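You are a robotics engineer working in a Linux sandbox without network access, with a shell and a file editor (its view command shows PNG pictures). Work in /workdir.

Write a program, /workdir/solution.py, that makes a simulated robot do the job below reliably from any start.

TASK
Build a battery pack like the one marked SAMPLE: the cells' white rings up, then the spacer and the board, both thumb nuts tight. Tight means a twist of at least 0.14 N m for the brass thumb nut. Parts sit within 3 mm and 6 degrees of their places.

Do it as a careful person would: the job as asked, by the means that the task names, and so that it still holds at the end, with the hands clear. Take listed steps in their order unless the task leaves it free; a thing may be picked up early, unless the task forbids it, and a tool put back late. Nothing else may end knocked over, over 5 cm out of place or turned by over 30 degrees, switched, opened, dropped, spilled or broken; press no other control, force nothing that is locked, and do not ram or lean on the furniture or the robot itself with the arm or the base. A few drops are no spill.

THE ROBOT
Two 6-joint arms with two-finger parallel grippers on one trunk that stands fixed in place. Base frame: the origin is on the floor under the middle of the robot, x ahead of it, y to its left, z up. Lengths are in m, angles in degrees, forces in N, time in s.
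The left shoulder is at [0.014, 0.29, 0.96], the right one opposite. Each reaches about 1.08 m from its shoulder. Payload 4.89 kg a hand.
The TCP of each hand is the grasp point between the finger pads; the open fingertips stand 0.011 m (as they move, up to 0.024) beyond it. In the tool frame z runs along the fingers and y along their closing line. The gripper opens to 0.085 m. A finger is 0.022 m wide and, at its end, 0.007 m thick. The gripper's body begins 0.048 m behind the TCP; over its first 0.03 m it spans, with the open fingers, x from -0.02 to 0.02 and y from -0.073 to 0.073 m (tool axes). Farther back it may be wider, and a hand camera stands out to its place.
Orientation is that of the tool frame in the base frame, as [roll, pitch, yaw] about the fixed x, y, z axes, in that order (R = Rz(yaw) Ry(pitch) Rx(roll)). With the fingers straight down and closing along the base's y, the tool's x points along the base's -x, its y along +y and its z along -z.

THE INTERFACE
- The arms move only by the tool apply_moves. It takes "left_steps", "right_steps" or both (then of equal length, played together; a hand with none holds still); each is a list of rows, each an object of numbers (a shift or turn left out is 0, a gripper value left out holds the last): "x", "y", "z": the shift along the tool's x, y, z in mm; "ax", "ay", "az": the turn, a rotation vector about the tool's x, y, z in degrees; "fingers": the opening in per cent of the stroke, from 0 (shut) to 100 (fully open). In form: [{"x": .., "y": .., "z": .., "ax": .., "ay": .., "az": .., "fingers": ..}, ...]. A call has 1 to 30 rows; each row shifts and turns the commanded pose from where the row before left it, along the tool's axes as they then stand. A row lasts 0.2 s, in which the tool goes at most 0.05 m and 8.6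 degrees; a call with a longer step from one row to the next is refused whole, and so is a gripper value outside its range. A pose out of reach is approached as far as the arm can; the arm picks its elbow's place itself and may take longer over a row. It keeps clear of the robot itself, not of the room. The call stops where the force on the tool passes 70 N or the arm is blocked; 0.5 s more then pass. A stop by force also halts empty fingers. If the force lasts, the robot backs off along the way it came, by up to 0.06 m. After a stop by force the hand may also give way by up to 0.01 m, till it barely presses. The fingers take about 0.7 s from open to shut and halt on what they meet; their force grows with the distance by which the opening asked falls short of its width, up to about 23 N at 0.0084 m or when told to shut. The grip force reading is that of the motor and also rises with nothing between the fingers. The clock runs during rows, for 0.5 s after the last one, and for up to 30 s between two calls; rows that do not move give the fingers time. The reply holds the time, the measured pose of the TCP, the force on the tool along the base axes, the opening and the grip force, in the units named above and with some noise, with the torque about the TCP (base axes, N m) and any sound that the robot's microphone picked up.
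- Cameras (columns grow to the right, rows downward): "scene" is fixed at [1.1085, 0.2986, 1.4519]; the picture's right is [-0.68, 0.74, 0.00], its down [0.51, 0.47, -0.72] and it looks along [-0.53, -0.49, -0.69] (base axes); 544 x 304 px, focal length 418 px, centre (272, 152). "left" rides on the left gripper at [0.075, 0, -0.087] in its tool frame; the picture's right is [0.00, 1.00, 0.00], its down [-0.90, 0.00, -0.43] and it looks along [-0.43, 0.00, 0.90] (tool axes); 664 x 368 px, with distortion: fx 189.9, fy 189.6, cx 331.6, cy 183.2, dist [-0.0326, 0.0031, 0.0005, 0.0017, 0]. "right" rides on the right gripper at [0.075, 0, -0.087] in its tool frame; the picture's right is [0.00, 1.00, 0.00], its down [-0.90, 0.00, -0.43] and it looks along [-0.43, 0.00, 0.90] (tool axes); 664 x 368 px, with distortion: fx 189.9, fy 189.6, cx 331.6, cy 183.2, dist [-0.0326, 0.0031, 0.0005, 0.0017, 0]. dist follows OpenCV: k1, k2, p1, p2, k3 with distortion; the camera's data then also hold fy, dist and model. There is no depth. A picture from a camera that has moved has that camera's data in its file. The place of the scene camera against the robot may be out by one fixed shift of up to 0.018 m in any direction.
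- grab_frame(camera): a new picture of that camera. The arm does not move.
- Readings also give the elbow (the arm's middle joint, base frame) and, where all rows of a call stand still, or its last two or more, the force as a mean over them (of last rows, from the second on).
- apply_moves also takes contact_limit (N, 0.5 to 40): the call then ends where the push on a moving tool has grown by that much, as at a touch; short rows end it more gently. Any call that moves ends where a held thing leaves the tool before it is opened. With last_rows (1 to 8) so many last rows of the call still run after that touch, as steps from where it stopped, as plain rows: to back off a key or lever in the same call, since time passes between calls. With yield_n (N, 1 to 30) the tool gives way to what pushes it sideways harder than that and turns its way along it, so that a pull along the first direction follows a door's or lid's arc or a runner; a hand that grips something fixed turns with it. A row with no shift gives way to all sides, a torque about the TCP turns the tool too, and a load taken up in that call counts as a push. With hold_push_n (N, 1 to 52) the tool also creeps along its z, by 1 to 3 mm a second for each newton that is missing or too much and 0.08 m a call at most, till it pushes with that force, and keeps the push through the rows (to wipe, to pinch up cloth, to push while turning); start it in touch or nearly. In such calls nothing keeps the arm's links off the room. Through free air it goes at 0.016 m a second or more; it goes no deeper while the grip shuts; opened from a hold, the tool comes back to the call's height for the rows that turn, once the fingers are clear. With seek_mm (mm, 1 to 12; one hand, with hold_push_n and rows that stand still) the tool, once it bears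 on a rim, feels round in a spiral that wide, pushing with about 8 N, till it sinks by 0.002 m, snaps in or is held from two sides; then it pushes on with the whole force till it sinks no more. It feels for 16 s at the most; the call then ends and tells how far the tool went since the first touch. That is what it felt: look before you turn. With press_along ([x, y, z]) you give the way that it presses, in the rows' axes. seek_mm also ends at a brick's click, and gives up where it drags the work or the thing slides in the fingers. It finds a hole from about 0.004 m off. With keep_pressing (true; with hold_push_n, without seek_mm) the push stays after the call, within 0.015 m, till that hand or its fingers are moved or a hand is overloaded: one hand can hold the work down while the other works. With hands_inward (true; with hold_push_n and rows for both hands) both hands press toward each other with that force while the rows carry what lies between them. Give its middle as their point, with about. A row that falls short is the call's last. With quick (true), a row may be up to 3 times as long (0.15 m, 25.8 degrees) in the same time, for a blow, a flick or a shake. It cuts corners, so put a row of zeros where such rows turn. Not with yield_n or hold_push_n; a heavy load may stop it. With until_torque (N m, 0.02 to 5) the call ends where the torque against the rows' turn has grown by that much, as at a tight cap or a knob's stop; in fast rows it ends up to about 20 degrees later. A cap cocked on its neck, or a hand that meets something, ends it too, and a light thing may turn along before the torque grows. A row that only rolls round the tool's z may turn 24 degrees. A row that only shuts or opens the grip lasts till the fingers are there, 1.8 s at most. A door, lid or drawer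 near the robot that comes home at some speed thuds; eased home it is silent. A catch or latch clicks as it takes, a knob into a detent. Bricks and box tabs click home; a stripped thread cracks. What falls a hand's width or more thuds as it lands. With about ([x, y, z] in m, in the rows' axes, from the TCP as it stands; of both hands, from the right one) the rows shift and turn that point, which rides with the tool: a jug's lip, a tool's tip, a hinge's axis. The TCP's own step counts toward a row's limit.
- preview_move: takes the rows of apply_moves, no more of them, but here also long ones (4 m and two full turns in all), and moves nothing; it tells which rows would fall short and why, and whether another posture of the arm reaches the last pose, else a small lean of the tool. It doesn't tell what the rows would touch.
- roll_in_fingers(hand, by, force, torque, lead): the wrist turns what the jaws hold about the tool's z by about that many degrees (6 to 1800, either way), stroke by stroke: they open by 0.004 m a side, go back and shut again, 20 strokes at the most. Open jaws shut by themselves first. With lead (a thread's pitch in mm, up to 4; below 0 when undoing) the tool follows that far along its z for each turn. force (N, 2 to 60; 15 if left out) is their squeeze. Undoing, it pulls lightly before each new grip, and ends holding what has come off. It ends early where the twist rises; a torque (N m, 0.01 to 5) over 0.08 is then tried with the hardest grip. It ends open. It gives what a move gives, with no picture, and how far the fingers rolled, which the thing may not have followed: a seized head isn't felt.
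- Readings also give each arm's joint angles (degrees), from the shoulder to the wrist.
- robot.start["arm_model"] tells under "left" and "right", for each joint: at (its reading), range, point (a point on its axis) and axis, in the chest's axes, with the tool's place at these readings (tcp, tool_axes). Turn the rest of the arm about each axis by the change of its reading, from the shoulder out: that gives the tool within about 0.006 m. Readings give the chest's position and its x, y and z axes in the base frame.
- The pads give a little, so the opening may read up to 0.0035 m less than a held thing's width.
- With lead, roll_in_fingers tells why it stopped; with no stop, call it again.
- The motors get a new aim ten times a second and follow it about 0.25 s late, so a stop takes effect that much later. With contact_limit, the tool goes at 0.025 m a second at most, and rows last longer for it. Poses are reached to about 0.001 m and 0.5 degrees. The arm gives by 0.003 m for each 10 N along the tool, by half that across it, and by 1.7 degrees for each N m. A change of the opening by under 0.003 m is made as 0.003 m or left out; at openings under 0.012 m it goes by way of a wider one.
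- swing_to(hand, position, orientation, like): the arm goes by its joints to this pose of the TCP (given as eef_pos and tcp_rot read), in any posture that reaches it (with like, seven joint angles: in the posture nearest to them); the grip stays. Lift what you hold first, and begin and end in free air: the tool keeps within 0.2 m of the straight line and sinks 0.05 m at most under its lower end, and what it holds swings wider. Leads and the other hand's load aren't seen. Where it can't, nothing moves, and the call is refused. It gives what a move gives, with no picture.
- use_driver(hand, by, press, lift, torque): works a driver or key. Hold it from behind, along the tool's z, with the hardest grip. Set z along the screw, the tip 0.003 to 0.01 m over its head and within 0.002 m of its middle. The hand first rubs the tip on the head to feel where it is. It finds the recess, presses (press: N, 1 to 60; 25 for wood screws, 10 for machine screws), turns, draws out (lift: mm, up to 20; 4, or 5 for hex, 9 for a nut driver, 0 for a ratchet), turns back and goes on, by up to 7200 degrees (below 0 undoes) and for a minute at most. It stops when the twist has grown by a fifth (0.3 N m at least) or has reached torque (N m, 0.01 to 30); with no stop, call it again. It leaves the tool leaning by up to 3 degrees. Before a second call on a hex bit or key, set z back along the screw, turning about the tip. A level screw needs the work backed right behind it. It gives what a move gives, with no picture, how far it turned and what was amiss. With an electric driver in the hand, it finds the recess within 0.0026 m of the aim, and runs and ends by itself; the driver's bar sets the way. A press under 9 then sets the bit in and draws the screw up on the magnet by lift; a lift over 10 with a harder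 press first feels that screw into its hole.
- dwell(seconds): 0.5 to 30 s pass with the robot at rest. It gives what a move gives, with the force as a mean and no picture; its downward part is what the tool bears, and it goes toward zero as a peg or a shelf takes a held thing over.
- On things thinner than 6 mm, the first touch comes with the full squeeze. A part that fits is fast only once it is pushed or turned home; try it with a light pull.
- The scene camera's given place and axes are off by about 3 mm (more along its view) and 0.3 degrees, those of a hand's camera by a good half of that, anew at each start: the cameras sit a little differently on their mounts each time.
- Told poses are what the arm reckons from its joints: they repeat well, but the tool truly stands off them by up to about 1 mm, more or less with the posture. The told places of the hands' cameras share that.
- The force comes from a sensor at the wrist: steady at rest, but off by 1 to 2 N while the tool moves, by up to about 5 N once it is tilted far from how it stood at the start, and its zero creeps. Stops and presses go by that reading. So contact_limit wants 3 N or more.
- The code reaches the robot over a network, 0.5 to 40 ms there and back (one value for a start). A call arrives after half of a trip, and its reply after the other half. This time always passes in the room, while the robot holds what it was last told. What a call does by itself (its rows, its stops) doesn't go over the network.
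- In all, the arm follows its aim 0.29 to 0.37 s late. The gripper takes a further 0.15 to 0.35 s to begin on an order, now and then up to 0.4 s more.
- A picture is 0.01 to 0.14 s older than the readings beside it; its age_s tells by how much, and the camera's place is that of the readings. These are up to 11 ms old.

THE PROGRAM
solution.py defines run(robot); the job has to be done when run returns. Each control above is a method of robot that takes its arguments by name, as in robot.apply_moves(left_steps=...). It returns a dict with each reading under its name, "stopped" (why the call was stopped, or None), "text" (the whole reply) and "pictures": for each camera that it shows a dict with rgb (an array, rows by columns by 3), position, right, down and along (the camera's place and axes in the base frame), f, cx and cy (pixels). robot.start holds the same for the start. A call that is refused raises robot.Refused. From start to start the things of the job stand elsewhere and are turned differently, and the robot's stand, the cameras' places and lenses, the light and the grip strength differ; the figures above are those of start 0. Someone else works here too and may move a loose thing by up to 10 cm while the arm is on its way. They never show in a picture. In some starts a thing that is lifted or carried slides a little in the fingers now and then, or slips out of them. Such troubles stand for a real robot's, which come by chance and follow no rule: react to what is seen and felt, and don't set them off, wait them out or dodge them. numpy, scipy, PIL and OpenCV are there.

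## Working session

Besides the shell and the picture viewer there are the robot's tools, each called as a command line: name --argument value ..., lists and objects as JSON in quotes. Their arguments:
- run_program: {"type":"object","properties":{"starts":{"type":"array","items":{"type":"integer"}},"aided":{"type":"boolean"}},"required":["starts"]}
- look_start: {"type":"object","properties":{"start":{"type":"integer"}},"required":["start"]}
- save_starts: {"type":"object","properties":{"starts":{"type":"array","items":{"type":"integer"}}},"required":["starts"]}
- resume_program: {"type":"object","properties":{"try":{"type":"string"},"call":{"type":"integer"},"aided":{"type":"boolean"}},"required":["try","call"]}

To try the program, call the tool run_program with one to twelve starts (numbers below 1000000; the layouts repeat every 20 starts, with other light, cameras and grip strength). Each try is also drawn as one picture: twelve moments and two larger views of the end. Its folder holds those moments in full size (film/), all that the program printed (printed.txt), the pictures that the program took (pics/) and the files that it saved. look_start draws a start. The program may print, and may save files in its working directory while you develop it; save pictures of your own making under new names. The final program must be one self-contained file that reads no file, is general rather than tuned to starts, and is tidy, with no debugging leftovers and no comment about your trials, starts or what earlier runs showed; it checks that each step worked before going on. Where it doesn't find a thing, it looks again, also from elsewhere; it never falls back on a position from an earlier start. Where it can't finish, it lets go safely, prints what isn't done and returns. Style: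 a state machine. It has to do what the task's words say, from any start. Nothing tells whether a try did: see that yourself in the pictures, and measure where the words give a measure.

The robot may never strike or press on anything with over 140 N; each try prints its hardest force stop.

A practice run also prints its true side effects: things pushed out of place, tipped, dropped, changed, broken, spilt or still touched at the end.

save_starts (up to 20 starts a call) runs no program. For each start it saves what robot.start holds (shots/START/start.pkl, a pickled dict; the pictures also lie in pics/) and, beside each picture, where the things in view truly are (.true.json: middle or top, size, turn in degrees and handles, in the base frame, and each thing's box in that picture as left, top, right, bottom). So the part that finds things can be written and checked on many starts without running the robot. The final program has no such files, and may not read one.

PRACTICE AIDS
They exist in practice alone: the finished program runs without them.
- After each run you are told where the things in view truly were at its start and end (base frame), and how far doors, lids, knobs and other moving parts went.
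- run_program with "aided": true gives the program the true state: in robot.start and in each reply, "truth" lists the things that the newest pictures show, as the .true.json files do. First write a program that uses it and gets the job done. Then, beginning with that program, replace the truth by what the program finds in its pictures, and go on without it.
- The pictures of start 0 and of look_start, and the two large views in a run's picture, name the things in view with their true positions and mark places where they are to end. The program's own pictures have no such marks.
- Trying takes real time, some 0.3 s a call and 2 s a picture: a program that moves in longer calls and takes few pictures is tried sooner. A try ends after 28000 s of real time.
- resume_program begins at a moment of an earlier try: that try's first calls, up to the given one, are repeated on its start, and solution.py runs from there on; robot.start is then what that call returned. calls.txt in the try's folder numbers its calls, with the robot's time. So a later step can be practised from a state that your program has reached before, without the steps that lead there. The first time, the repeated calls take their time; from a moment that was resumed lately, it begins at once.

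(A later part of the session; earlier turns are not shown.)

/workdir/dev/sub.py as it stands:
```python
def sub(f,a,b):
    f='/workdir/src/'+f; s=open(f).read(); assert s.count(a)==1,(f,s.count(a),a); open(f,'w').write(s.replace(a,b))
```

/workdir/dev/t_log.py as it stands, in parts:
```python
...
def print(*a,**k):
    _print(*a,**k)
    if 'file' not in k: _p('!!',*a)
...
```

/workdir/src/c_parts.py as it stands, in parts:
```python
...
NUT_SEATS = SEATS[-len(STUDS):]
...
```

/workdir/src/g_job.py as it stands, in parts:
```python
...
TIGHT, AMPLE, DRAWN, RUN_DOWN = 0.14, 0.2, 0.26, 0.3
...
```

```bash
cd /workdir && cat src/a_head.py src/e_arm.py
```

```text
"""Build the battery pack: four cells, spacer, protection board and two thumb nuts.

Parts are found by their colours and measured by fitting their shapes to the hand cameras' pictures.
The states, which are methods of Job, follow each other like this:

    find_work_board -> survey -> calibrate -> survey -> decide
    decide -> choose_site | set_base | fetch_part | pass_cell | seat_part | put_back | tighten_nut -> decide
    decide -> inspect -> end
    a setback in any state -> recover -> survey; too many of them -> give_up -> end
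"""
import contextlib
import itertools
from functools import cached_property, lru_cache

import cv2
import numpy as np
from scipy.spatial.transform import Rotation

MM = 0.001
EX, EY, EZ = np.eye(3)


# ---------------------------------------------------------------- poses (4 x 4 matrices)

def unit(v):
    return v / np.maximum(np.linalg.norm(v, axis=-1, keepdims=True), 1e-12)


def pose(at=(0, 0, 0), axes=np.eye(3)):
    m = np.eye(4)
    m[:3, :3], m[:3, 3] = axes, at
    return m


def shift(x=0.0, y=0.0, z=0.0):
    return pose((x, y, z))


def turn(axis, degrees):
    return pose(axes=Rotation.from_rotvec(unit(np.asarray(axis, float)) * degrees, degrees=True).as_matrix())


def twist(v):
    """The pose of a shift (m) and a rotation vector (rad)."""
    return pose(v[:3], Rotation.from_rotvec(v[3:]).as_matrix())


def untwist(m):
    return np.r_[m[:3, 3], Rotation.from_matrix(m[:3, :3]).as_rotvec()]


def inv(m):
    return pose(-m[:3, :3].T @ m[:3, 3], m[:3, :3].T)


def carry(m, points):
    return np.asarray(points) @ m[:3, :3].T + m[:3, 3]


def frame(at, z, x):
    """The pose with this z axis whose x axis lies nearest to x."""
    z = unit(np.asarray(z, float))
    y = unit(np.cross(z, x))
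    return pose(at, np.column_stack([np.cross(y, z), y, z]))


def flat(at, yaw):
    return pose(at) @ turn(EZ, yaw)


def yaw_of(m):
    return np.degrees(np.arctan2(m[1, 0], m[0, 0]))


def angle(a, b):
    return np.degrees(np.arccos(np.clip(unit(a) @ unit(b), -1, 1)))


def tilt_of(m):
    return angle(m[:3, 2], EZ)


def apart(a, b):
    """Distance (m) and angle (degrees) between two poses."""
    v = untwist(inv(a) @ b)
    return np.linalg.norm(v[:3]), np.degrees(np.linalg.norm(v[3:]))


def squared(m):
    """The pose turned about its z axis so that its y axis lies nearest to the line on which the jaws close."""
    return frame(m[:3, 3], m[:3, 2], np.cross(EY, m[:3, 2]))


def wrap(degrees, period=360):
    return (degrees + period / 2) % period - period / 2


# ---------------------------------------------------------------- arms

STROKE = 0.085
SAFE_ELBOW, SAFE_WRIST = 14, 15.5
ROW_TURN = 8.0

# Strokes on a nut (degrees): a step, the knurl's period and the wrist's way to either side.
WRING_STEP, KNURL, WRING_HALF = 5, 30, 65


class Setback(Exception):
    """A step did not work out; the state machine decides how to go on."""


class Chain:
    """The joints of one arm, to tell beforehand where it reaches."""

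    def __init__(self, model, chest, tool):
        self.used = [i for i, axis in enumerate(model["axis"]) if np.linalg.norm(axis) > 0.5]
        self.zero = np.radians(model["at"])[self.used]
        self.limits = np.radians(model["range"])[self.used]
        self.limits[2, 0] = np.radians(SAFE_ELBOW)
        self.points = carry(chest, model["point"])[self.used]
        self.axes = unit(np.array(model["axis"])[self.used] @ chest[:3, :3].T)
        self.tool = tool

    def forward(self, joints):
        """The tool's pose and its rates by each joint."""
        turns = Rotation.from_rotvec(self.axes * (joints - self.zero)[:, None]).as_matrix()
        links = [np.eye(4)]
        for rotation, point in zip(turns, self.points):
            links.append(links[-1] @ pose(point - rotation @ point, rotation))
        tool = links[-1] @ self.tool
        axes = np.array([link[:3, :3] @ axis for link, axis in zip(links, self.axes)])
        points = np.array([carry(link, point) for link, point in zip(links, self.points)])
        return tool, np.vstack([np.cross(axes, tool[:3, 3] - points).T, axes.T])

    def spare(self, joints):
        """How far (degrees) the joints are from their limits and the wrist from being too straight."""
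        bend = abs(wrap(np.degrees(joints[4]), 180))
        to_limits = np.minimum(joints - self.limits[:, 0], self.limits[:, 1] - joints)
        return min(np.degrees(to_limits).min(), bend - SAFE_WRIST)

    def follow(self, joints, path):
        """The joints at the end of the path, or None where the arm cannot follow it."""
        least = min(2.0, self.spare(joints) - 0.5)
        for goal in path:
            for _ in range(8):
                tool, rates = self.forward(joints)
                miss = np.r_[goal[:3, 3] - tool[:3, 3], untwist(goal @ inv(tool))[3:]]
                if np.abs(miss).max() < 1e-3:
                    break
                step = np.linalg.solve(rates.T @ rates + 1e-6 * np.eye(6), rates.T @ miss)
                joints = joints + step / max(1.0, np.abs(step).max() / 0.4)
            else:
                return None
            if self.spare(joints) < least:
                return None
        return joints


class Rig:
    """The robot with its newest readings."""

    def __init__(self, robot):
        self.robot, self.readings = robot, robot.start
        self.left, self.right = Hand(self, "left"), Hand(self, "right")
        self.left.other, self.right.other = self.right, self.left
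        self.hands = (self.left, self.right)

    def call(self, control, **arguments):
        self.readings = getattr(self.robot, control)(**arguments)
        return self.readings


class Hand:
    """One arm with its gripper and camera.

    load is what it holds, in the tool frame; failures counts the setbacks with that load."""

    def __init__(self, rig, side):
        self.rig, self.side, self.other = rig, side, None
        self.load = self.gripped = None
        self.failures = 0
        self.outward = 1 if side == "left" else -1
        start = rig.readings
        chest = pose(start["chest position"], np.array(start["chest axes"]).T)
        self.chain = Chain(start["arm_model"][side], chest, self.pose)
        self.camera = Camera(start["pictures"][side], self.pose)

    def reading(self, name):
        return np.array(self.rig.readings[f"{self.side}_{name}"], float)

    @property
    def pose(self):
        rotation = Rotation.from_euler("xyz", self.reading("tcp_rot"), degrees=True)
        return pose(self.reading("eef_pos"), rotation.as_matrix())

    @property
    def opening(self):
        return float(self.reading("grip_width"))

    @property
    def joints(self):
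        return np.radians(self.reading("joint angles"))[self.chain.used]

    def stance(self, tool):
        """Position, lean (rotation vector, degrees) and yaw of a tool pose; the yaw is wound as the wrist winds."""
        axis = np.cross(-EZ, tool[:3, 2])
        lean = unit(axis) * angle(-EZ, tool[:3, 2])
        yaw = yaw_of(inv(twist(np.r_[0, 0, 0, np.radians(lean)])) @ tool @ DOWN)
        reach = tool[:3, 3] - 0.24 * tool[:3, 2] - self.chain.points[0]
        bearing = np.degrees(np.arctan2(reach[1], reach[0])) + 9 * self.outward
        return np.r_[tool[:3, 3], lean, bearing + wrap(yaw - bearing)]

    def drawn_in(self, tool, distance):
        """The tool pose, shifted level towards the shoulder."""
        return pose(unit((self.chain.points[0] - tool[:3, 3]) * (1, 1, 0)) * distance) @ tool

    def line(self, start, goal, step=0.04, swing=ROW_TURN):
        """Poses from start to goal, the TCP going straight."""
        a, b = self.stance(start), self.stance(goal)
        distance, lean, yaw = map(np.linalg.norm, np.split(b - a, (3, 6)))
        count = int(np.ceil(max(1, distance / step, (lean + yaw) / swing)))
        return [twist(np.r_[s[:3], np.radians(s[3:6])]) @ turn(EZ, s[6]) @ DOWN
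                for s in np.linspace(a, b, count + 1)[1:]]

    def reaches(self, *goals):
        """Whether the arm can go through these poses, one after the other, from where it is."""
        joints, at = self.joints, self.pose
        for goal in goals:
            joints, at = self.chain.follow(joints, self.line(at, goal, 0.15, 30)), goal
            if joints is None:
                return False
        return True

    def play(self, rows, **options):
        """Run rows; tells whether a touch has ended them. Any other stop is a setback."""
        for first in range(0, len(rows), 30):
            steps = {self.side + "_steps": rows[first:first + 30]}
            stopped = self.rig.call("apply_moves", **steps, **options)["stopped"]
            for hand in self.rig.hands:
                hand.check_load()
            if stopped and not options:
                raise Setback(f"the {self.side} arm was {stopped}")
            if stopped:
                return True
        return False

    def check_load(self):
        if self.load and not self.holds(self.load.shape):
            name, self.load = self.load.shape.name, None
            raise Setback(f"the {name} has left the {self.side} hand")

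    def holds(self, part):
        return -4 < self.opening / MM - part.width < 2.5

    def rows(self, path):
        steps = [untwist(inv(a) @ b) for a, b in zip([self.pose] + path, path)]
        names = ("x", "y", "z", "ax", "ay", "az")
        return [dict(zip(names, np.r_[step[:3] / MM, np.degrees(step[3:])].tolist())) for step in steps]

    def move(self, *goals, opening=None, step=0.04, **options):
        """Go straight through the goals, setting the opening on the way."""
        path = []
        for goal in goals:
            at = path[-1] if path else self.pose
            if goal is goals[-1] or max(apart(at, goal) / np.array([MM, 1])) > 1:
                path += self.line(at, goal, step)
        rows = self.rows(path)
        if opening is not None:
            rows[0]["fingers"] = 100 * min(opening / STROKE, 1.0)
        return self.play(rows, **options)

    def settle(self, goal):
        """Go to the goal and take out what the joints' friction leaves."""
        self.move(goal)
        for _ in range(5):
            miss = untwist(inv(self.pose) @ goal)
            if np.linalg.norm(miss[:2]) < 0.3 * MM and np.degrees(np.linalg.norm(miss[3:])) < 0.35:
                return
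            self.move(self.pose @ twist(0.6 * miss))

    def feel(self, goal, step=0.004):
        """Go slowly to the goal or to a touch; gives the distance left."""
        self.move(goal, step=step, contact_limit=5)
        return apart(self.pose, goal)[0]

    def press(self, force, seconds, **options):
        """Push straight down."""
        self.play([{}] * int(seconds / 0.2), hold_push_n=force, press_along=(-self.pose[2, :3]).tolist(), **options)

    def roll(self, degrees, **options):
        """Turn what is between the jaws; tells why that has ended early, if it has."""
        return self.rig.call("roll_in_fingers", hand=self.side, by=degrees, **options)["stopped"]

    def wring(self, torque):
        """One slow stroke on the nut between the open jaws, till it bears that torque or the pads ride over its knurl.

        Gives the twist after each step, read at rest as it reads too high in motion, and whether the stroke ended so."""
        start, opening = self.pose, self.opening
        self.move(start @ turn(EZ, -WRING_HALF))
        self.play([{}, {}])
        zero, twists, ended = self.reading("wrist_torque"), [], False
        self.grip(0)
        if not self.holds(NUT):
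            raise Setback(f"the {self.side} hand has missed the nut")
        while not ended and len(twists) * WRING_STEP < 2 * WRING_HALF:
            self.play([{"az": WRING_STEP / 2}] * 2)
            twists.append((zero - self.reading("wrist_torque")) @ self.pose[:3, 2])
            slips = max(twists[KNURL // WRING_STEP:], default=0) - twists[-1] > 0.1
            ended = twists[-1] >= torque or slips
        self.grip(opening)
        self.settle(start)
        return np.array(twists), ended

    def grip(self, opening):
        self.play([{"fingers": 100 * min(opening / STROKE, 1.0)}])

    def take(self, thing):
        """Shut the jaws on the thing, which they centre."""
        self.grip(0)
        if not self.holds(thing.shape):
            raise Setback(f"the {self.side} hand has missed the {thing.shape.name}")
        held = inv(self.pose) @ thing.pose
        held[1, 3] = 0
        if thing.shape.round:
            held = squared(pose(held[:3, 3], frame(EZ, held[:3, 2] * (1, 0, 1), EY)[:3, :3]))
        elif abs(held[1, 2]) < 0.13:
            held = frame(held[:3, 3], held[:3, 2] * (1, 0, 1), held[:3, 0] * (1, 0, 1))
        self.load, self.gripped, self.failures = Thing(thing.shape, held), held, 0

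    def release(self, margin=14 * MM):
        self.load = None
        self.grip(self.opening + margin)

    def look(self):
        """A picture from rest; what the hand holds is measured anew in it."""
        self.play([{}, {}])
        picture = self.rig.robot.grab_frame(camera=self.side)["pictures"][self.side]
        view = View(self.camera, picture, self.pose, self.opening)
        if self.load:
            self.measure_load(view)
            view.blinds.append(self.load.moved(view.tool))
        return view

    def measure_load(self, view):
        """Fit the load where it was gripped or, if it does not show there, where it may have slid to."""
        part, guess, prior = self.load.shape, view.tool @ self.load.pose, view.tool @ self.gripped
        found = fit(part, [view], guess, (2.5, 0.6, 1.5, 0.5, 5, 0.5), (5, 4, 3, 2, 1.5), prior=prior)
        if found.share < SURE or apart(found.pose, guess)[0] > 1.5 * MM:
            slips = [turn(EY, swing) for swing in (0, -12, 12)]
            slips += [shift(side * x * MM) for x in (12, 24, 36, 48, 60) for side in (1, -1) if not part.round]
            fits = [fit(part, [view], guess @ slip, (6, 1, 6, 3, 12, 2), (14, 10, 7, 5, 3, 2, 1.5)) for slip in slips]
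            slid = max(fits, key=lambda each: each.share)
            if slid.share > max(found.share + 0.04, DOUBTFUL):
                found, self.gripped = slid, inv(view.tool) @ slid.pose
        if found.share > DOUBTFUL:
            self.load = Thing(part, inv(view.tool) @ found.pose)

    def facing(self, target, distance, yaw=0.0, lean=0.0):
        """The tool pose at which the camera faces target from that far; with lean 25 it looks straight down."""
        tool = turn(EZ, yaw) @ DOWN @ turn(EY, lean)
        eye = tool @ self.camera.mount
        return pose(np.asarray(target) - distance * eye[:3, 2] - eye[:3, 3], tool[:3, :3])
```

```bash
cd /workdir && cat src/g_job.py
```

```text
# ---------------------------------------------------------------- the job

# Twists (N m): a nut is run down to RUN_DOWN and drawn up to DRAWN, or as far as the pads can get it.
# Each degree that it turns eases the other nut by EASING, which is drawn up again if it falls below AMPLE.
TIGHT, AMPLE, DRAWN, RUN_DOWN = 0.14, 0.2, 0.26, 0.3
EASING = 0.0006
THREAD_PITCH = 0.8
CELL_OVERLAP = 20 * MM
LEVEL = 2.5
MOST_SETBACKS, MOST_STEPS = 20, 200

# Where a hand looks over the table from: x, y (outward), height (m) from the work board's middle, and lean.
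STATIONS = ((-0.04, 0.16, 0.26, -10), (0.05, 0.22, 0.2, 4), (-0.05, 0.02, 0.19, 12), (0.1, 0.0, 0.19, -8),
            (-0.02, 0.4, 0.24, 0), (0.14, 0.3, 0.24, -15))
TABLE_HALF = (0.3, 0.52)


class Job:
    """The state machine. Each state does one step, checks it and returns the next state."""

    def __init__(self, robot):
        self.rig = Rig(robot)
        self.left, self.right = self.hands = self.rig.hands
        self.troubles = (Setback, robot.Refused)
        self.room = self.site = None
        self.calibrated, self.mirages = {}, []
        self.twists, self.twists_wanted = {}, {}

    def carrier(self):
        return next((hand for hand in self.hands if hand.load), None)

    def next_seat(self):
        return next((seat for seat in SEATS if seat not in self.room.filled), None)

    def slack_nut(self):
        return next((seat for seat in NUT_SEATS if self.twists.get(seat, 0) < self.twists_wanted.get(seat, AMPLE)), None)

    def hand_at(self, seat):
        """The hand on the seat's side of the pack."""
        return self.left if seat.at[0] > 0 else self.right

    def hand_near(self, thing):
        return self.left if thing.at[1] > 0.1 else self.right

    # ---- getting about

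    def travel(self, hand, goal, opening=STROKE, alone=True):
        if alone:
            self.park(hand.other)
        way = self.room.way(hand, goal)
        if way is None:
            raise Setback(f"the {hand.side} hand has no free way")
        hand.move(*way, opening=None if hand.load else opening, step=0.03 if hand.load else 0.04)

    def park(self, hand):
        place = self.room.bench @ shift(-0.06, 0.4 * hand.outward, 0.2) @ DOWN
        if apart(hand.pose, place)[0] > 0.02:
            self.travel(hand, place, alone=False)

    def withdraw(self, hand):
        """Go straight up, over the height of the pack or as far as the arm reaches."""
        for height in (0.1, 0.07, 0.04):
            goal = self.room.raised(hand, hand.pose, height)
            if hand.reaches(goal):
                hand.move(goal, step=0.02)
                return

    def look_from(self, hand, tool):
        """A view from that pose, or from as near to it as the arm gets."""
        for back in np.arange(0, 0.21, 0.03):
            if hand.reaches(hand.drawn_in(tool, back)):
                self.travel(hand, hand.drawn_in(tool, back))
                return hand.look()
        raise Setback(f"the {hand.side} camera cannot get near enough")

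    # ---- seeing

    def take_stock(self, views):
        """Find the things in the views; tells whether all that the job needs is surely there.

        A find counts less for each close look that has shown nothing at its place."""
        room, table = self.room, self.room.bench @ shift(0.05)
        held = [hand.load.shape for hand in self.hands if hand.load]
        room.loose = []
        for found in room.search(SAMPLE, views, table, TABLE_HALF, [])[::-1]:
            plausible = room.sample is None or np.linalg.norm(found.pose[:3, 3] - room.sample.at) < 0.11
            if found.share > LIKELY and plausible:
                room.sample = Thing(PACK, found.pose)
        complete = room.sample is not None and (BASE in held or self.find_base(views, table))
        for part in (SPACER, BOARD, CELL, NUT):
            count = [seat.shape for seat in SEATS if seat not in room.filled].count(part) - held.count(part)
            found = room.search(part, views, table, TABLE_HALF, room.cover()) if count > 0 else []
            for each in found:
                each.share *= 0.8 ** sum(mirage.shape is part and np.linalg.norm(mirage.at - each.pose[:3, 3]) < 0.04
                                         for mirage in self.mirages)
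            room.loose += [Thing(part, each.pose) for each in sorted(found, key=lambda each: -each.share)[:count]]
            complete &= sum(each.share > (SURE if part is NUT else LIKELY) for each in found) >= count
        return complete

    def find_base(self, views, table):
        """Look for the base where it was, else by the uppermost long part of the pack; tells whether it is found."""
        room = self.room
        if room.base and self.track_base(views):
            return True
        self.site = None
        top = next((seat for seat in reversed(room.filled) if isinstance(seat.shape, Strip)), Thing(BASE, np.eye(4)))
        if top.shape is BASE:
            found = room.search(BASE, views, table, TABLE_HALF, [room.sample])
        else:
            plane = table @ top.pose @ shift(z=-top.shape.rest * MM)
            found = [each for view in views for each in find_part(top.shape, view, plane, TABLE_HALF, [room.sample])]
        for each in found:
            where = each.pose @ inv(top.pose)
            room.put_base(where if top.shape is BASE else flat(where[:3, 3], yaw_of(where)))
            if each.share > SURE and not room.filled or self.track_base(views, loosely=True):
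                return True
        room.base = None
        return False

    def track_base(self, views, loosely=False):
        """Fit the base anew where it was; tells whether it is there."""
        room = self.room
        found = Fit(room.base.pose, 0.0, 0)
        if loosely or tilt_of(found.pose) > LEVEL:
            slack = (10, 10, 4, 0.1, 0.1, 8) if len(room.filled) > len(CUPS) else BASE.slack
            found = fit(BASE, views, found.pose, slack, cover=room.cover(room.base))
        if tilt_of(found.pose) <= LEVEL:
            guess = flat(found.pose[:3, 3], yaw_of(found.pose))
            found = fit(BASE, views, guess, (6, 6, 2, 0.1, 0.1, 5), (8, 6, 4, 3, 2, 1.5), room.cover(room.base))
        if found.share < LIKELY or found.count < 12:
            return False
        room.put_base(found.pose)
        return True

    def confirm_base(self, views, loosely=False):
        if not self.track_base(views, loosely):
            raise Setback("the base is not where it was")

    def examine(self, hand, thing, yaw):
        """The thing as close views show it; how a nut leans shows only in a slanting one."""
        room, part = self.room, thing.shape
        over = flat([*thing.at[:2], room.bench[2, 3] + 0.125], yaw) @ DOWN
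        side = np.sign(over[:3, 1] @ (hand.chain.points[0] - thing.at))
        offsets = [(0, -0.15), (-0.055, 0.07), (0, 0)] if part is NUT else [(-0.055, 0.055), (0, 0)]
        views = [self.look_from(hand, over @ shift(x, y * side)) for x, y in offsets]
        if part is BASE:
            self.confirm_base(views, loosely=True)
            return room.base
        cover, plane = room.cover(thing), flat([*thing.at[:2], room.bench[2, 3]], 0)
        found = [part.study(each.pose, views, cover)
                 for each in room.search(part, views, plane, (0.03 + part.half[0] * 2 * MM,) * 2, cover)]
        found = [each for each in found if each.share > 0.6 and room.lift_of(part, each.pose) > -4.5 * MM]
        if not found:
            self.mirages.append(thing)
            raise Setback(f"the {part.name} is not where it was")
        best = max(found, key=lambda each: each.share - 3 * np.linalg.norm(each.pose[:3, 3] - thing.at))
        room.loose[room.loose.index(thing)] = seen = Thing(part, best.pose)
        return seen

    def gauge(self, hand, *seats):
        """How high over these seats their parts are, seen from the pack's side; infinite where none is seen."""
        room, heights = self.room, []
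        middle, yaw = carry(room.base.pose, EZ * 0.045), yaw_of(room.base.pose) - 90
        view = self.look_from(hand, hand.facing(middle, 0.21, yaw, -12))
        self.confirm_base([view])
        for seat in seats:
            others = [room.base] + [other.moved(room.base.pose) for other in room.filled if other is not seat]
            fits = [fit(seat.shape, [view], room.base.pose @ shift(z=high * MM) @ seat.pose, (0.5, 0.5, 3, 1, 1, 0.5),
                        (4, 3, 2, 1.5), others) for high in {0, seat.shape.home}]
            found = max(fits, key=lambda each: each.share)
            seen = found.share > DOUBTFUL and found.count > 15
            heights.append((inv(room.base.pose @ seat.pose) @ found.pose)[2, 3] if seen else np.inf)
        return heights

    def note_seat(self, hand, seat):
        """Look whether the seat has its part, and note that."""
        with self.room.supposing(seat):
            sits = -3 * MM < self.gauge(hand, seat)[0] < (seat.shape.home + 3) * MM
        if sits:
            self.room.filled.append(seat)
        return sits

    # ---- handling

    def can_get(self, thing, *ignored):
        others = self.room.things(thing, *ignored)
        return any(self.room.grip_for(hand, thing, others) is not None for hand in self.hands)

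    def choose_grip(self, hands, thing):
        others = self.room.around() if thing.shape is BASE else self.room.things(thing)
        for hand in hands:
            tool = self.room.grip_for(hand, thing, others)
            if tool is not None:
                return hand, tool
        raise Setback(f"no hand can get at the {thing.shape.name}")

    def pick_up(self, hands, thing):
        """Look closely, grip and lift; gives the hand that holds the thing."""
        room, part = self.room, thing.shape
        for _ in range(3):
            hand, tool = self.choose_grip(hands, thing)
            before, thing = thing, self.examine(hand, thing, hand.stance(tool)[6])
            if np.linalg.norm(thing.at - before.at) < 0.02 and self.choose_grip(hands, thing)[0] is hand:
                break
        hand, tool = self.choose_grip([hand], thing)
        hover = next((high for high in (0.09, 0.065) if hand.reaches(shift(z=high) @ tool)), 0.04)
        self.travel(hand, shift(z=hover) @ tool, part.width * MM + JAW_MARGIN)
        room.failed_grips.append(tool)
        hand.feel(shift(z=0.025) @ tool)
        hand.settle(shift(z=max(0.025, hand.pose[2, 3] - tool[2, 3])) @ tool)
        if hand.feel(tool, step=0.002) > 4 * MM:
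            raise Setback(f"the fingers met something on their way to the {part.name}")
        if hand.reading("ft_force")[2] > 2.5:
            hand.move(shift(z=0.7 * MM) @ hand.pose)
        hand.take(thing)
        if part is BASE:
            room.base = None
        else:
            room.loose.remove(thing)
        hand.move(shift(z=0.025) @ hand.pose, step=0.008)
        hand.look()
        room.failed_grips.pop()
        return hand

    def set_down(self, hand, places):
        """Lay the load on the first of the places at which that can be done."""
        room, part = self.room, hand.load.shape
        places, things = list(itertools.islice(places, 12)), room.things()
        yaws = range(0, 360, 90 if part is NUT else 180)
        as_held = DOWN @ pose(axes=hand.load.pose[:3, :3])
        for lie, place in itertools.product(part.lies() + [as_held], places):
            laid = [Thing(part, place @ turn(EZ, yaw) @ lie) for yaw in yaws]
            laid = [thing.moved(shift(z=place[2, 3] - thing.skin[:, 2].min())) for thing in laid]
            for thing in sorted(laid, key=lambda each: apart(each.pose @ inv(hand.load.pose), hand.pose)[1]):
                tool = thing.pose @ inv(hand.load.pose)
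                if (room.tip_height(tool, hand.opening) > -2.5 * MM
                        and room.clearance(tool, hand.opening + JAW_MARGIN, things) > 4 * MM
                        and hand.reaches(shift(z=0.02) @ tool, tool)):
                    self.travel(hand, shift(z=0.02) @ tool)
                    hand.look()
                    if hand.feel(shift(z=-6 * MM) @ thing.pose @ inv(hand.load.pose), step=0.002) > 13 * MM:
                        raise Setback(f"the {part.name} met something on its way down")
                    thing = hand.load.moved(hand.pose)
                    hand.release(JAW_MARGIN)
                    room.put_base(thing.pose) if part is BASE else room.loose.append(thing)
                    self.withdraw(hand)
                    return
        raise Setback(f"there is no room to put the {part.name} down")

    def lay_aside(self, hand, *keep_clear):
        """Put the load on a free spot of the work board."""
        room = self.room
        self.set_down(hand, room.spots(hand.load.shape, hand.pose[:3, 3], room.things() + list(keep_clear)))

    def unload(self, hand):
        """Put any load on a free spot, or else lower it onto whatever is under it."""
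        with contextlib.suppress(*self.troubles):
            if hand.load:
                self.lay_aside(hand)
        if hand.load:
            hand.feel(shift(z=-self.room.heights(hand.load.moved(hand.pose).skin).min()) @ hand.pose)

    def run_down(self, hand, tool):
        """Roll the nut between the jaws down its thread till it resists."""
        self.twists.clear()
        for _ in range(4):
            stopped = hand.roll(1800, lead=THREAD_PITCH, torque=RUN_DOWN)
            hand.settle(tool)
            if stopped:
                return

    def draw_up(self, hand):
        """Wring the nut between the jaws till it turns no further; gives the twist that it bears."""
        for _ in range(8):
            twists, ended = hand.wring(DRAWN)
            # The nut can have turned only in an unbroken run of steps under load.
            runs = [len(list(steps)) for loaded, steps in itertools.groupby(twists > twists.max() / 2) if loaded]
            turned = WRING_STEP * (max(runs) if ended else len(twists))
            self.twists = {seat: borne - EASING * turned for seat, borne in self.twists.items()}
            if ended:
                return twists.max()
        raise Setback("the nut does not get tight")

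    def let_go(self, hand):
        """Open the hand and take it off whatever it is at."""
        if hand.opening < (SPACER.width + 2) * MM:
            hand.release()
        back = hand.pose @ shift(z=-0.04)
        if angle(hand.pose[:3, 2], -EZ) > 25 and hand.reaches(back):
            hand.move(back, step=0.02)

    # ---- states

    def find_work_board(self):
        grab = self.rig.robot.grab_frame
        pictures = {name: grab(camera=name)["pictures"][name] for name in ("scene", "left", "right")}
        views = [View(Camera(pictures["scene"]), pictures["scene"])]
        views += [View(hand.camera, pictures[hand.side], hand.pose, hand.opening) for hand in self.hands]
        stations = [(0.55, 0.15), (0.7, 0.2), (0.45, 0.3)]
        while (bench := find_bench(views, (0.65, 0.0), np.arange(0.6, 0.9, 0.01))) is None:
            if not stations:
                raise Setback("the work board is nowhere in sight")
            x, y = stations.pop(0)
            for hand in self.hands:
                hand.move(shift(x, y * hand.outward, 1.08) @ DOWN)
                views.append(hand.look())
        self.room = Room(fit_bench(views, bench))
        return self.survey

    def survey(self):
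        """Look over the table, from more and more places, till all that is still needed is found."""
        room, views, seat = self.room, [], self.next_seat()
        for x, y, z, lean in STATIONS:
            for hand in self.hands:
                views.append(self.look_from(hand, room.bench @ shift(x, y * hand.outward, z) @ DOWN @ turn(EY, lean)))
            if not self.calibrated:
                room.bench = fit_bench(views, room.bench)
            if self.take_stock(views):
                break
            if len(views) == 2 and seat and self.site is not None and not self.carrier():
                if self.note_seat(self.right, seat) and self.take_stock(views):
                    break
        if room.sample is None or not (room.base or BASE in [hand.load.shape for hand in self.hands if hand.load]):
            raise Setback("the base or the sample is not to be seen")
        return self.calibrate if len(self.calibrated) < len(self.hands) else self.decide

    def calibrate(self):
        """Fit each camera's place on its hand to views of a green board from several sides."""
        room = self.room
        for hand in self.hands:
            if hand in self.calibrated:
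                continue
            boards = room.lying(BOARD) if hand is self.right else []
            part, thing = (BOARD, boards[0]) if boards else (SAMPLE, room.sample)
            middle = carry(thing.pose, EZ * part.origin * MM)
            views = [self.look_from(hand, hand.facing(middle, far, yaw, lean))
                     for yaw, far, lean in ((0, 0.22, -12), (0, 0.21, 24), (80, 0.21, 0), (-80, 0.21, 0))]
            slack, cover = (8, 8, 8, 1, 1, 4), room.cover(thing)
            rough = fit(part, views[1:2], thing.pose, slack, (10, 8, 6, 4), cover)
            found = fit(part, views, rough.pose, slack, (10, 8, 6, 4, 3, 2, 1.5, 1.5), cover, mount_slack=(5, 0.3))
            if found.share < 0.8:
                hand.camera.mount = hand.camera.told_mount.copy()
                raise Setback(f"the views of the {hand.side} camera do not agree")
            self.calibrated[hand] = views
        room.bench = fit_bench(sum(self.calibrated.values(), []), room.bench)
        return self.survey

    def decide(self):
        hand, seat = self.carrier(), self.next_seat()
        if hand and hand.load.shape is BASE:
            return self.set_base
        if hand:
            part, held = hand.load.shape, hand.load.pose
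            wanted = seat is not None and part is seat.shape and self.site is not None
            if not wanted or hand.failures > 2 or not part.well_held(held):
                return self.put_back
            return self.pass_cell if part is CELL and CELL.crosswise(held) else self.seat_part
        if self.site is None:
            return self.choose_site
        if seat:
            return self.fetch_part
        return self.tighten_nut if self.slack_nut() else self.inspect

    def choose_site(self):
        """Build where the base stands if both hands can work there; else move it, or clear a place for it."""
        room = self.room
        base = self.examine(self.hand_near(room.base), room.base, 0).pose
        fit_to_build = tilt_of(base) <= LEVEL and abs(wrap(yaw_of(base) - yaw_of(room.bench) - 90, 180)) < 25
        if len(room.filled) > len(CUPS) or fit_to_build and room.suits(base, self.hands, room.loose):
            self.site = base
        elif room.site(self.hands, room.loose) is not None:
            self.pick_up((self.right, self.left), room.base)
        else:
            site = room.site(self.hands, [])
            blockers = [thing for thing in room.loose if site is not None and room.hinders(thing, site, self.hands)]
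            if not blockers:
                raise Setback("there is no room to build the pack")
            self.lay_aside(self.pick_up((self.right, self.left), blockers[0]), Thing(PACK, site))
        return self.decide

    def set_base(self):
        room, hand = self.room, self.carrier()
        site = room.site(self.hands, room.loose)
        if site is None or hand.failures > 2:
            return self.put_back
        self.set_down(hand, [site])
        base = self.examine(hand, room.base, 0).pose
        if tilt_of(base) <= LEVEL and np.linalg.norm(base[:3, 3] - site[:3, 3]) < 8 * MM:
            self.site = base
        return self.decide

    def put_back(self):
        self.lay_aside(self.carrier())
        return self.decide

    def fetch_part(self):
        seat = self.next_seat()
        part = seat.shape
        first = self.hand_at(seat) if part is NUT else self.left if part is CELL else self.right
        side = -first.outward if part is NUT else 1
        if not any(map(self.can_get, self.room.lying(part))):
            for thing in self.room.lying(part):
                self.examine(self.hand_near(thing), thing, 0)
        things = sorted(self.room.lying(part), key=lambda thing: thing.at[1] * side)
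        if not things:
            raise Setback(f"no {part.name} is to be seen")
        for thing in things:
            if self.can_get(thing):
                hand = self.pick_up((first, first.other), thing)
                unsure = part is NUT and self.room.could_lean(carry(hand.pose, hand.load.at))
                return self.put_back if unsure else self.decide
        for thing, blocker in itertools.product(things, self.room.loose):
            if blocker is not thing and self.can_get(thing, blocker) and self.can_get(blocker):
                self.lay_aside(self.pick_up((first, first.other), blocker), Thing(ELBOW_ROOM, pose(thing.at)))
                return self.decide
        raise Setback(f"no hand can get at the {part.name}")

    def pass_cell(self):
        """The other hand takes the cell by its ring, along the fingers."""
        room, giver = self.room, self.carrier()
        taker = giver.other

        def grip_on(cell):
            tip = CELL.end * MM - CELL_OVERLAP + fingertip(CELL.width * MM)
            return frame(carry(cell, EZ * tip), -cell[:3, 2], -EZ)

        for height, x in itertools.product((0.13, 0.16, 0.19), (-0.02, -0.05, 0.02)):
            cell = frame(carry(room.bench, (x, 0, height)), (0, taker.outward, 1), (0, giver.outward, 1))
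            offered = cell @ inv(frame(giver.load.at, giver.load.pose[:3, 2], -EZ))
            poses = ((giver, offered), (taker, grip_on(cell)))
            if all(hand.reaches(tool) and room.clearance(tool, 0.06, room.things()) > 0.02 for hand, tool in poses):
                break
        else:
            raise Setback("there is no room to pass the cell over")
        self.travel(giver, offered)
        giver.look()
        cell = giver.load.moved(giver.pose)
        self.travel(taker, grip_on(cell.pose) @ shift(z=-0.045), 0.06, alone=False)
        found = fit(CELL, [taker.look()], cell.pose, (2.5, 2.5, 2, 1, 1, 0.1), (6, 4, 3, 2, 1.5),
                    [Thing(hand_front(giver.opening), giver.pose)])
        if found.share > DOUBTFUL:
            cell = Thing(CELL, found.pose)
        tool = grip_on(cell.pose)
        taker.move(tool @ shift(z=-0.03), opening=0.036)
        if taker.feel(tool) > 4 * MM:
            raise Setback("the fingers met something on their way to the cell")
        taker.take(cell)
        giver.release(0.02)
        giver.move(giver.pose @ shift(z=-0.05), step=0.02)
        self.park(giver)
        return self.decide

    def seat_part(self):
        room, hand, seat = self.room, self.carrier(), self.next_seat()
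        part = seat.shape
        flipped = (hand.pose @ hand.load.pose)[:3, 0] @ room.base.pose[:3, 0] < 0
        yaw = {CELL: 0, NUT: -90}.get(part, 180 * flipped)

        def goal(height):
            return room.base.pose @ shift(z=height * MM) @ seat.pose @ turn(EZ, yaw) @ inv(hand.load.pose)

        def height():
            return (inv(goal(0) @ hand.load.pose) @ hand.pose @ hand.load.pose)[2, 3] / MM

        high = STUD_TOP + 9 - seat.skin[:, 2].min() / MM
        views = []
        for aside in (0.06, 0.12, -0.06) if part.round else (0.1, 0.14):
            views.append(self.look_from(hand, pose(aside * room.base.pose[:3, 1]) @ goal(high + 25)))
            if self.track_base(views):
                break
        else:
            raise Setback("the base is not where it was")
        if part is NUT and NUT.roughness(views[-1].tool @ hand.load.pose, views[-1]) > 0.2:
            return self.put_back
        self.travel(hand, goal(high))
        if high > part.mouth + 12:
            hand.feel(goal(part.mouth + 6))
        views.append(hand.look())
        self.confirm_base(views)
        hand.settle(goal(part.mouth + 3))
        hand.feel(goal(part.home), step=0.002)
        seek, home = False, min(part.home + 4.5, (part.home + part.mouth) / 2)
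        for _ in range(5):
            before = height()
            hand.press(part.push, 3, **({"seek_mm": 3} if seek else {}))
            sinking = before - height() > 2.5
            if height() < home and not sinking:
                break
            seek = not (seek or sinking)
        else:
            hand.move(shift(z=(high - height()) * MM) @ hand.pose, step=0.004)
            raise Setback(f"the {part.name} does not go home")
        hand.release()
        self.withdraw(hand)
        if not self.note_seat(hand, seat):
            raise Setback(f"the {part.name} does not sit in its place")
        return self.decide

    def tighten_nut(self):
        """One hand holds the pack by its far end, the other runs the nut down and draws it up."""
        room, seat = self.room, self.slack_nut()
        driver = self.hand_at(seat)
        holder = driver.other
        [high] = self.gauge(holder, seat)
        if high > NUT.mouth * MM:
            room.filled.remove(seat)
            raise Setback("the nut is not on its stud")
        steady = room.steadying_grip(holder, room.base.pose, room.around())
        if steady is None:
            raise Setback("the pack cannot be held for tightening")
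        self.travel(holder, shift(z=0.06) @ steady, SPACER.width * MM + 2 * JAW_MARGIN)
        if holder.feel(steady) > 4 * MM:
            raise Setback("the fingers met something on their way to the pack")
        holder.grip(0)
        if not holder.holds(SPACER):
            raise Setback("the hand has missed the pack")

        def on_nut(height):
            tip = height + (NUT.wheel[0] + 2.5) * MM + fingertip(NUT.width * MM)
            return room.base.pose @ seat.pose @ flat((0, 0, tip), -90) @ DOWN

        self.travel(driver, on_nut(0.035), 0.06, alone=False)
        view = driver.look()
        view.blinds.append(Thing(hand_body(round(holder.opening, 3)), holder.pose))
        self.confirm_base([view])
        driver.settle(on_nut(0.02))
        driver.grip(NUT.width * MM + JAW_MARGIN)
        if driver.feel(on_nut(0), step=0.002) > 4 * MM:
            raise Setback("the fingers met something on their way to the nut")
        if high > 1.5 * MM:
            self.run_down(driver, on_nut(0))
        borne = self.draw_up(driver)
        self.withdraw(driver)
        self.park(driver)
        holder.release(2 * JAW_MARGIN)
        self.withdraw(holder)
        if self.gauge(holder, seat)[0] > 2 * MM:
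            raise Setback("the nut is not down on the board")
        self.twists[seat], self.twists_wanted[seat] = borne, min(AMPLE, borne - 0.02)
        return self.decide

    def inspect(self):
        twists = [self.twists[seat] for seat in NUT_SEATS]
        if min(twists) < TIGHT or np.abs(self.gauge(self.right, *SEATS[len(CUPS) + 1:])).max() > 2.5 * MM:
            self.twists.clear()
            raise Setback("the board and the nuts are not down and tight")
        for hand in self.hands:
            self.park(hand)
        print(f"The pack is built; its nuts bear {twists[0]:.2f} and {twists[1]:.2f} N m.")
        return None

    def recover(self):
        """Get the hands clear, keeping what they carry, and look at everything again."""
        if self.room is None:
            return self.find_work_board
        for hand in sorted(self.hands, key=lambda each: each.load is not None):
            hand.failures += 1
            if not hand.load:
                self.let_go(hand)
            self.withdraw(hand)
        return self.survey

    def give_up(self):
        """Put down what is held, get clear and tell what is left to do."""
        for hand in self.hands if self.room else ():
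            for step in (self.unload, self.let_go, self.withdraw):
                with contextlib.suppress(*self.troubles):
                    step(hand)
        filled = self.room.filled if self.room else []
        missing = [seat.shape.name for seat in SEATS if seat not in filled]
        slack = sum(self.twists.get(seat, 0) < TIGHT for seat in NUT_SEATS)
        print(f"Not done. Still to be put in: {', '.join(missing) or 'nothing'}. Nuts not known to be tight: {slack}.")


def run(robot):
    job = Job(robot)
    state, setbacks = job.find_work_board, 0
    for _ in range(MOST_STEPS):
        try:
            state = state()
        except job.troubles as trouble:
            print(f"Setback in {state.__name__}: {trouble}")
            state, setbacks = job.recover, setbacks + 1
        if state is None:
            return
        if setbacks > MOST_SETBACKS:
            break
    job.give_up()
```

```bash
cd /workdir && cat src/f_room.py
```

```text
# ---------------------------------------------------------------- the work place

JAW_MARGIN = 12 * MM

# The space that a hand needs to turn a nut, and to grip a thing.
SWEEP = Shape([Prism(0, 0, 76, 45, 400), Prism(0, 0, 102, 100, 140)])
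ELBOW_ROOM = Shape([Prism(0, 0, 50, 0, 20)])
NUT_ROOM = Shape([Prism(0, 0, 15, -BENCH_THICK, 12)])


def alike(a, b):
    """Whether two tool poses put the fingers in nearly the same place."""
    return any((np.array(apart(a, b @ turn(EZ, yaw))) < (8 * MM, 14)).all() for yaw in (0, 180))


class Room:
    """What is known of the work place, and where it leaves room for the hands."""

    def __init__(self, bench):
        self.bench, self.sample, self.base = bench, None, None
        self.loose, self.filled, self.failed_grips = [], [], []

    def pack(self):
        """The base and what sits on it; a nut may be anywhere on its thread."""
        if self.base is None:
            return []
        return [self.base] + [Thing(NUT_TRAVEL if seat.shape is NUT else seat.shape, self.base.pose @ seat.pose)
                              for seat in self.filled]

    @contextlib.contextmanager
    def supposing(self, seat):
        """Reckon for a while with a part in that seat."""
        self.filled.append(seat)
        try:
            yield
        finally:
            self.filled.remove(seat)

    def around(self, *but):
        """All that stands around the pack."""
        things = [self.sample, Thing(BENCH_RESTS, self.bench), *self.loose]
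        return [thing for thing in things if thing and thing not in but]

    def things(self, *but):
        return [thing for thing in self.pack() + self.around() if thing not in but]

    def cover(self, *but):
        """The things that may hide others."""
        return [thing for thing in self.things(*but) if thing.shape is not BENCH_RESTS]

    def lying(self, part):
        return [thing for thing in self.loose if thing.shape is part]

    def put_base(self, where):
        """Note the base's pose, with its x axis to the left."""
        self.base = Thing(BASE, where if where[1, 0] > 0 else where @ turn(EZ, 180))

    def on_bench(self, points, margin=0.0):
        return (np.abs(carry(inv(self.bench), points)[:, :2]) < np.array(BENCH_HALF) * MM - margin).all(1)

    def heights(self, points, margin=0.0):
        """How far the points are over the work board or, outside it and on its margin, over the table."""
        return points[:, 2] - self.bench[2, 3] + ~self.on_bench(points, margin) * BENCH_THICK * MM

    def lift_of(self, part, where):
        """How far the part's lowest point is over the ground."""
        return self.heights(Thing(PACK if part is SAMPLE else part, where).skin, 2 * MM).min()

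    def could_lean(self, at):
        """Whether a nut that lies under this point could lean on something, the work board's edge included."""
        around = Thing(NUT_ROOM, shift(*at[:2], self.bench[2, 3]))
        return around.gap(self.things()) < 0 or len(set(self.on_bench(around.skin))) > 1

    def search(self, part, views, plane, half, cover):
        """Fits of all parts of that kind that lie in the views, the surest first.

        One view tells the distance poorly, so each fit is slid along the line of sight till it rests."""
        singles, found = [], []
        for view in views:
            for single in find_part(part, view, plane, half, cover):
                lift, sight = self.lift_of(part, single.pose), single.pose[:3, 3] - view.eye[:3, 3]
                if -16 * MM < lift < 24 * MM:
                    single.pose = pose(sight * (part.rest * MM - lift) / sight[2]) @ single.pose
                    singles.append(single)
        for single in sorted(singles, key=lambda each: -each.share):
            middle = Thing(part, single.pose).middle
            if all(part.hull.distance(carry(inv(other.pose), [middle])) > 6 * MM for other in found):
                found.append(single)
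        return found

    def clearance(self, tool, opening, things, load=None):
        """The least distance of a hand and its load from the things, and of its body from the ground."""
        body = Thing(hand_body(round(opening, 3)), tool)
        gaps = [body.gap(things), self.heights(body.skin[body.shape.skin[:, 2] < -10 * MM]).min()]
        return min(gaps + [load.moved(tool).gap(things)] if load else gaps)

    def tip_height(self, tool, opening):
        """How far the fingertips are over the ground."""
        return self.heights(Thing(hand_body(round(opening, 3)), tool).skin, -2 * MM).min()

    def raised(self, hand, tool, height):
        """The tool pose, lifted till the hand and its load are that high over the work board."""
        lowest = Thing(hand_body(round(hand.opening if hand.load else 0.0, 3)), tool).skin[:, 2].min()
        if hand.load:
            lowest = min(lowest, hand.load.moved(tool).skin[:, 2].min())
        return shift(z=max(0.0, self.bench[2, 3] + height - lowest)) @ tool

    def way(self, hand, goal):
        """Poses that lead to the goal over all things: low with a load, high without.

        The hand rises and sinks straight, or on a slant where the arm is too stretched for that."""
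        things, opening = self.things(), hand.opening if hand.load else STROKE
        heights = (0.02, 0.04, 0.065, 0.1, 0.13) if hand.load else (0.1, 0.13, 0.075, 0.05, 0.03)
        for back, height in itertools.product((0.0, 0.03, 0.06), heights):
            via = [self.raised(hand, hand.drawn_in(tool, back), height) for tool in (hand.pose, goal)]
            legs = [via] + ([(hand.pose, via[0]), (goal, via[1])] if back else [])
            if hand.reaches(*via, goal) and all(self.clearance(tool, opening, things, hand.load) > 7 * MM
                                                for leg in legs for tool in hand.line(*leg, 0.02)):
                return via + [goal]
        return None

    def grip_for(self, hand, thing, things):
        """The best tool pose at which that hand can grip the thing among the others, or None."""
        part, options = thing.shape, []
        near = [other for other in things if np.linalg.norm(other.skin - thing.at, axis=1).min() < 0.2]
        for cost, pinch in part.pinches(thing.pose):
            tool = pinch @ shift(z=-fingertip(part.width * MM))
            options.append((cost + abs(hand.stance(tool)[6] + 10 * hand.outward) / 25, tool))
        best, opening = (np.inf, None), part.width * MM + JAW_MARGIN
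        ground = np.clip(self.lift_of(part, thing.pose), -2 * MM, 2 * MM)
        for cost, tool in sorted(options, key=lambda option: option[0]):
            if cost < best[0]:
                sunk = max(0.0, ground - self.tip_height(tool, opening))
                tool = shift(z=sunk) @ tool
                gap = self.clearance(tool, opening, near)
                repeats = sum(alike(tool, failed) for failed in self.failed_grips)
                cost += 4 * max(0.0, 7 - gap / MM) + 6 * (sunk / MM) ** 2 + 30 * repeats
                if gap > -0.5 * MM and cost < best[0] and hand.reaches(shift(z=0.04) @ tool, tool):
                    best = (cost, tool)
        return best[1]

    def steadying_grip(self, hand, base, things, margin=0.0):
        """The tool pose at which the hand holds its end of the pack, clear of the other hand on the far nut."""
        end = base @ turn(EZ, 90 - 90 * hand.outward)
        things = things + [Thing(SWEEP, end @ shift(STUDS[0] * MM, 0, NUT_HOME * MM)),
                           Thing(NUT, end @ shift(STUDS[1] * MM, 0, (NUT_HOME + NUT.home) * MM))]
        best = (margin, None)
        for height, lean, yaw in itertools.product((POST_TOP + 2, CELL_TOP - 7), (50, 42, 35), (180, 0)):
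            pinch = end @ shift(STUDS[1] * MM, 0, height * MM) @ turn(EY, lean) @ turn(EZ, yaw) @ DOWN
            tool = pinch @ shift(z=-fingertip(SPACER.width * MM))
            gap = min(self.clearance(tool, SPACER.width * MM + 2 * JAW_MARGIN, things), 15 * MM)
            if gap > best[0] + MM and hand.reaches(shift(z=0.06) @ tool, tool):
                best = (gap, tool)
        return best[1]

    def hinders(self, thing, site, hands):
        """Whether the loose thing is in the way of a pack at that pose, or out of reach behind it."""
        pack = Thing(PACK, site)
        gap = pack.gap([thing], 0.075)
        return gap < 8 * MM or gap < 0.075 and all(self.grip_for(hand, thing, [pack]) is None for hand in hands)

    def suits(self, site, hands, loose):
        """Whether the pack can be built at this pose while these loose things lie where they do."""
        pack, fixed = Thing(PACK, site), self.around(*self.loose)
        return (self.on_bench(pack.skin, 3 * MM).all() and pack.gap(fixed + loose) >= 8 * MM
                and all(hand.reaches(*[site @ shift(x * MM, 0, 0.14) @ DOWN for x in STUDS]) for hand in hands)
                and not any(self.hinders(thing, site, hands) for thing in loose)
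                and all(self.steadying_grip(hand, site, fixed, 6 * MM) is not None for hand in hands))

    def site(self, hands, loose):
        """The pose on the work board at which to build, or None."""
        places = sorted(itertools.product(range(-50, 86, 15), range(-55, 36, 15), (0, -15, 15)),
                        key=lambda p: np.hypot(p[0] - 25, p[1] + 10) + 2 * abs(p[2]))
        sites = (self.bench @ flat((x * MM, y * MM, 0), 90 + yaw) for x, y, yaw in places)
        return next((site for site in sites if self.suits(site, hands, loose)), None)

    def spots(self, part, near, things):
        """Poses on the work board with room for the part, those with much room and nearby first."""
        grid = itertools.product(range(-90, 91, 20), range(-270, 271, 20), (0, 90))
        places = sorted((self.bench @ flat((x * MM, y * MM, 0), yaw) for x, y, yaw in grid),
                        key=lambda place: np.linalg.norm(place[:2, 3] - near[:2]))
        footprint = Shape([Prism(0, 0, np.array(part.half) + 4, 0, 90)])
        for margin, place in itertools.product((25 * MM, 12 * MM), places):
            spot = Thing(footprint, place)
            if self.on_bench(spot.skin, 8 * MM).all() and spot.gap(things) > margin:
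                yield place
```

```bash
cd /workdir && python3 - <<'E'
exec(open('/workdir/dev/sub.py').read())
sub('e_arm.py','''        Gives the twist after each step, read at rest as it reads too high in motion, and whether the stroke ended so."""''','''        Gives the twist after each step, read at rest (it reads too high in motion), and whether it ended so."""''')
sub('g_job.py','''        return next((seat for seat in NUT_SEATS if self.twists.get(seat, 0) < self.twists_wanted.get(seat, AMPLE)), None)
''','''        slack = (seat for seat in NUT_SEATS if self.twists.get(seat, 0) < self.twists_wanted.get(seat, AMPLE))
        return next(slack, None)
''')
E
dev/build.sh '[a-g]'; awk 'length>120 {print FILENAME": "FNR": "$0}' solution.py
python3 - <<'E'
import ast,re,collections
src=open('/workdir/solution.py').read()
t=ast.parse(src)
defs=set()
for n in ast.walk(t):
    if isinstance(n,(ast.FunctionDef,ast.ClassDef)): defs.add(n.name)
    if isinstance(n,ast.Name) and isinstance(n.ctx,ast.Store): defs.add(n.id)
    if isinstance(n,ast.Attribute) and isinstance(n.ctx,ast.Store): defs.add(n.attr)
    if isinstance(n,ast.arg): defs.add(n.arg)
    if isinstance(n,ast.alias): defs.add(n.asname or n.name)
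c=collections.Counter(re.findall(r'[A-Za-z_]\w*',src))
print([d for d in sorted(defs) if c[d]<2])
E
grep -n "print(\|open(\|truth\|imwrite\|pickle\|start [0-9]" solution.py; python3 -m pyflakes solution.py 2>&1 | head; cp solution.py final_037.py; cp -r src src_037
```

```text
built 1854
[]
1815:        print(f"The pack is built; its nuts bear {twists[0]:.2f} and {twists[1]:.2f} N m.")
1838:        print(f"Not done. Still to be put in: {', '.join(missing) or 'nothing'}. Nuts not known to be tight: {slack}.")
1848:            print(f"Setback in {state.__name__}: {trouble}")
python3.13: No module named pyflakes
```

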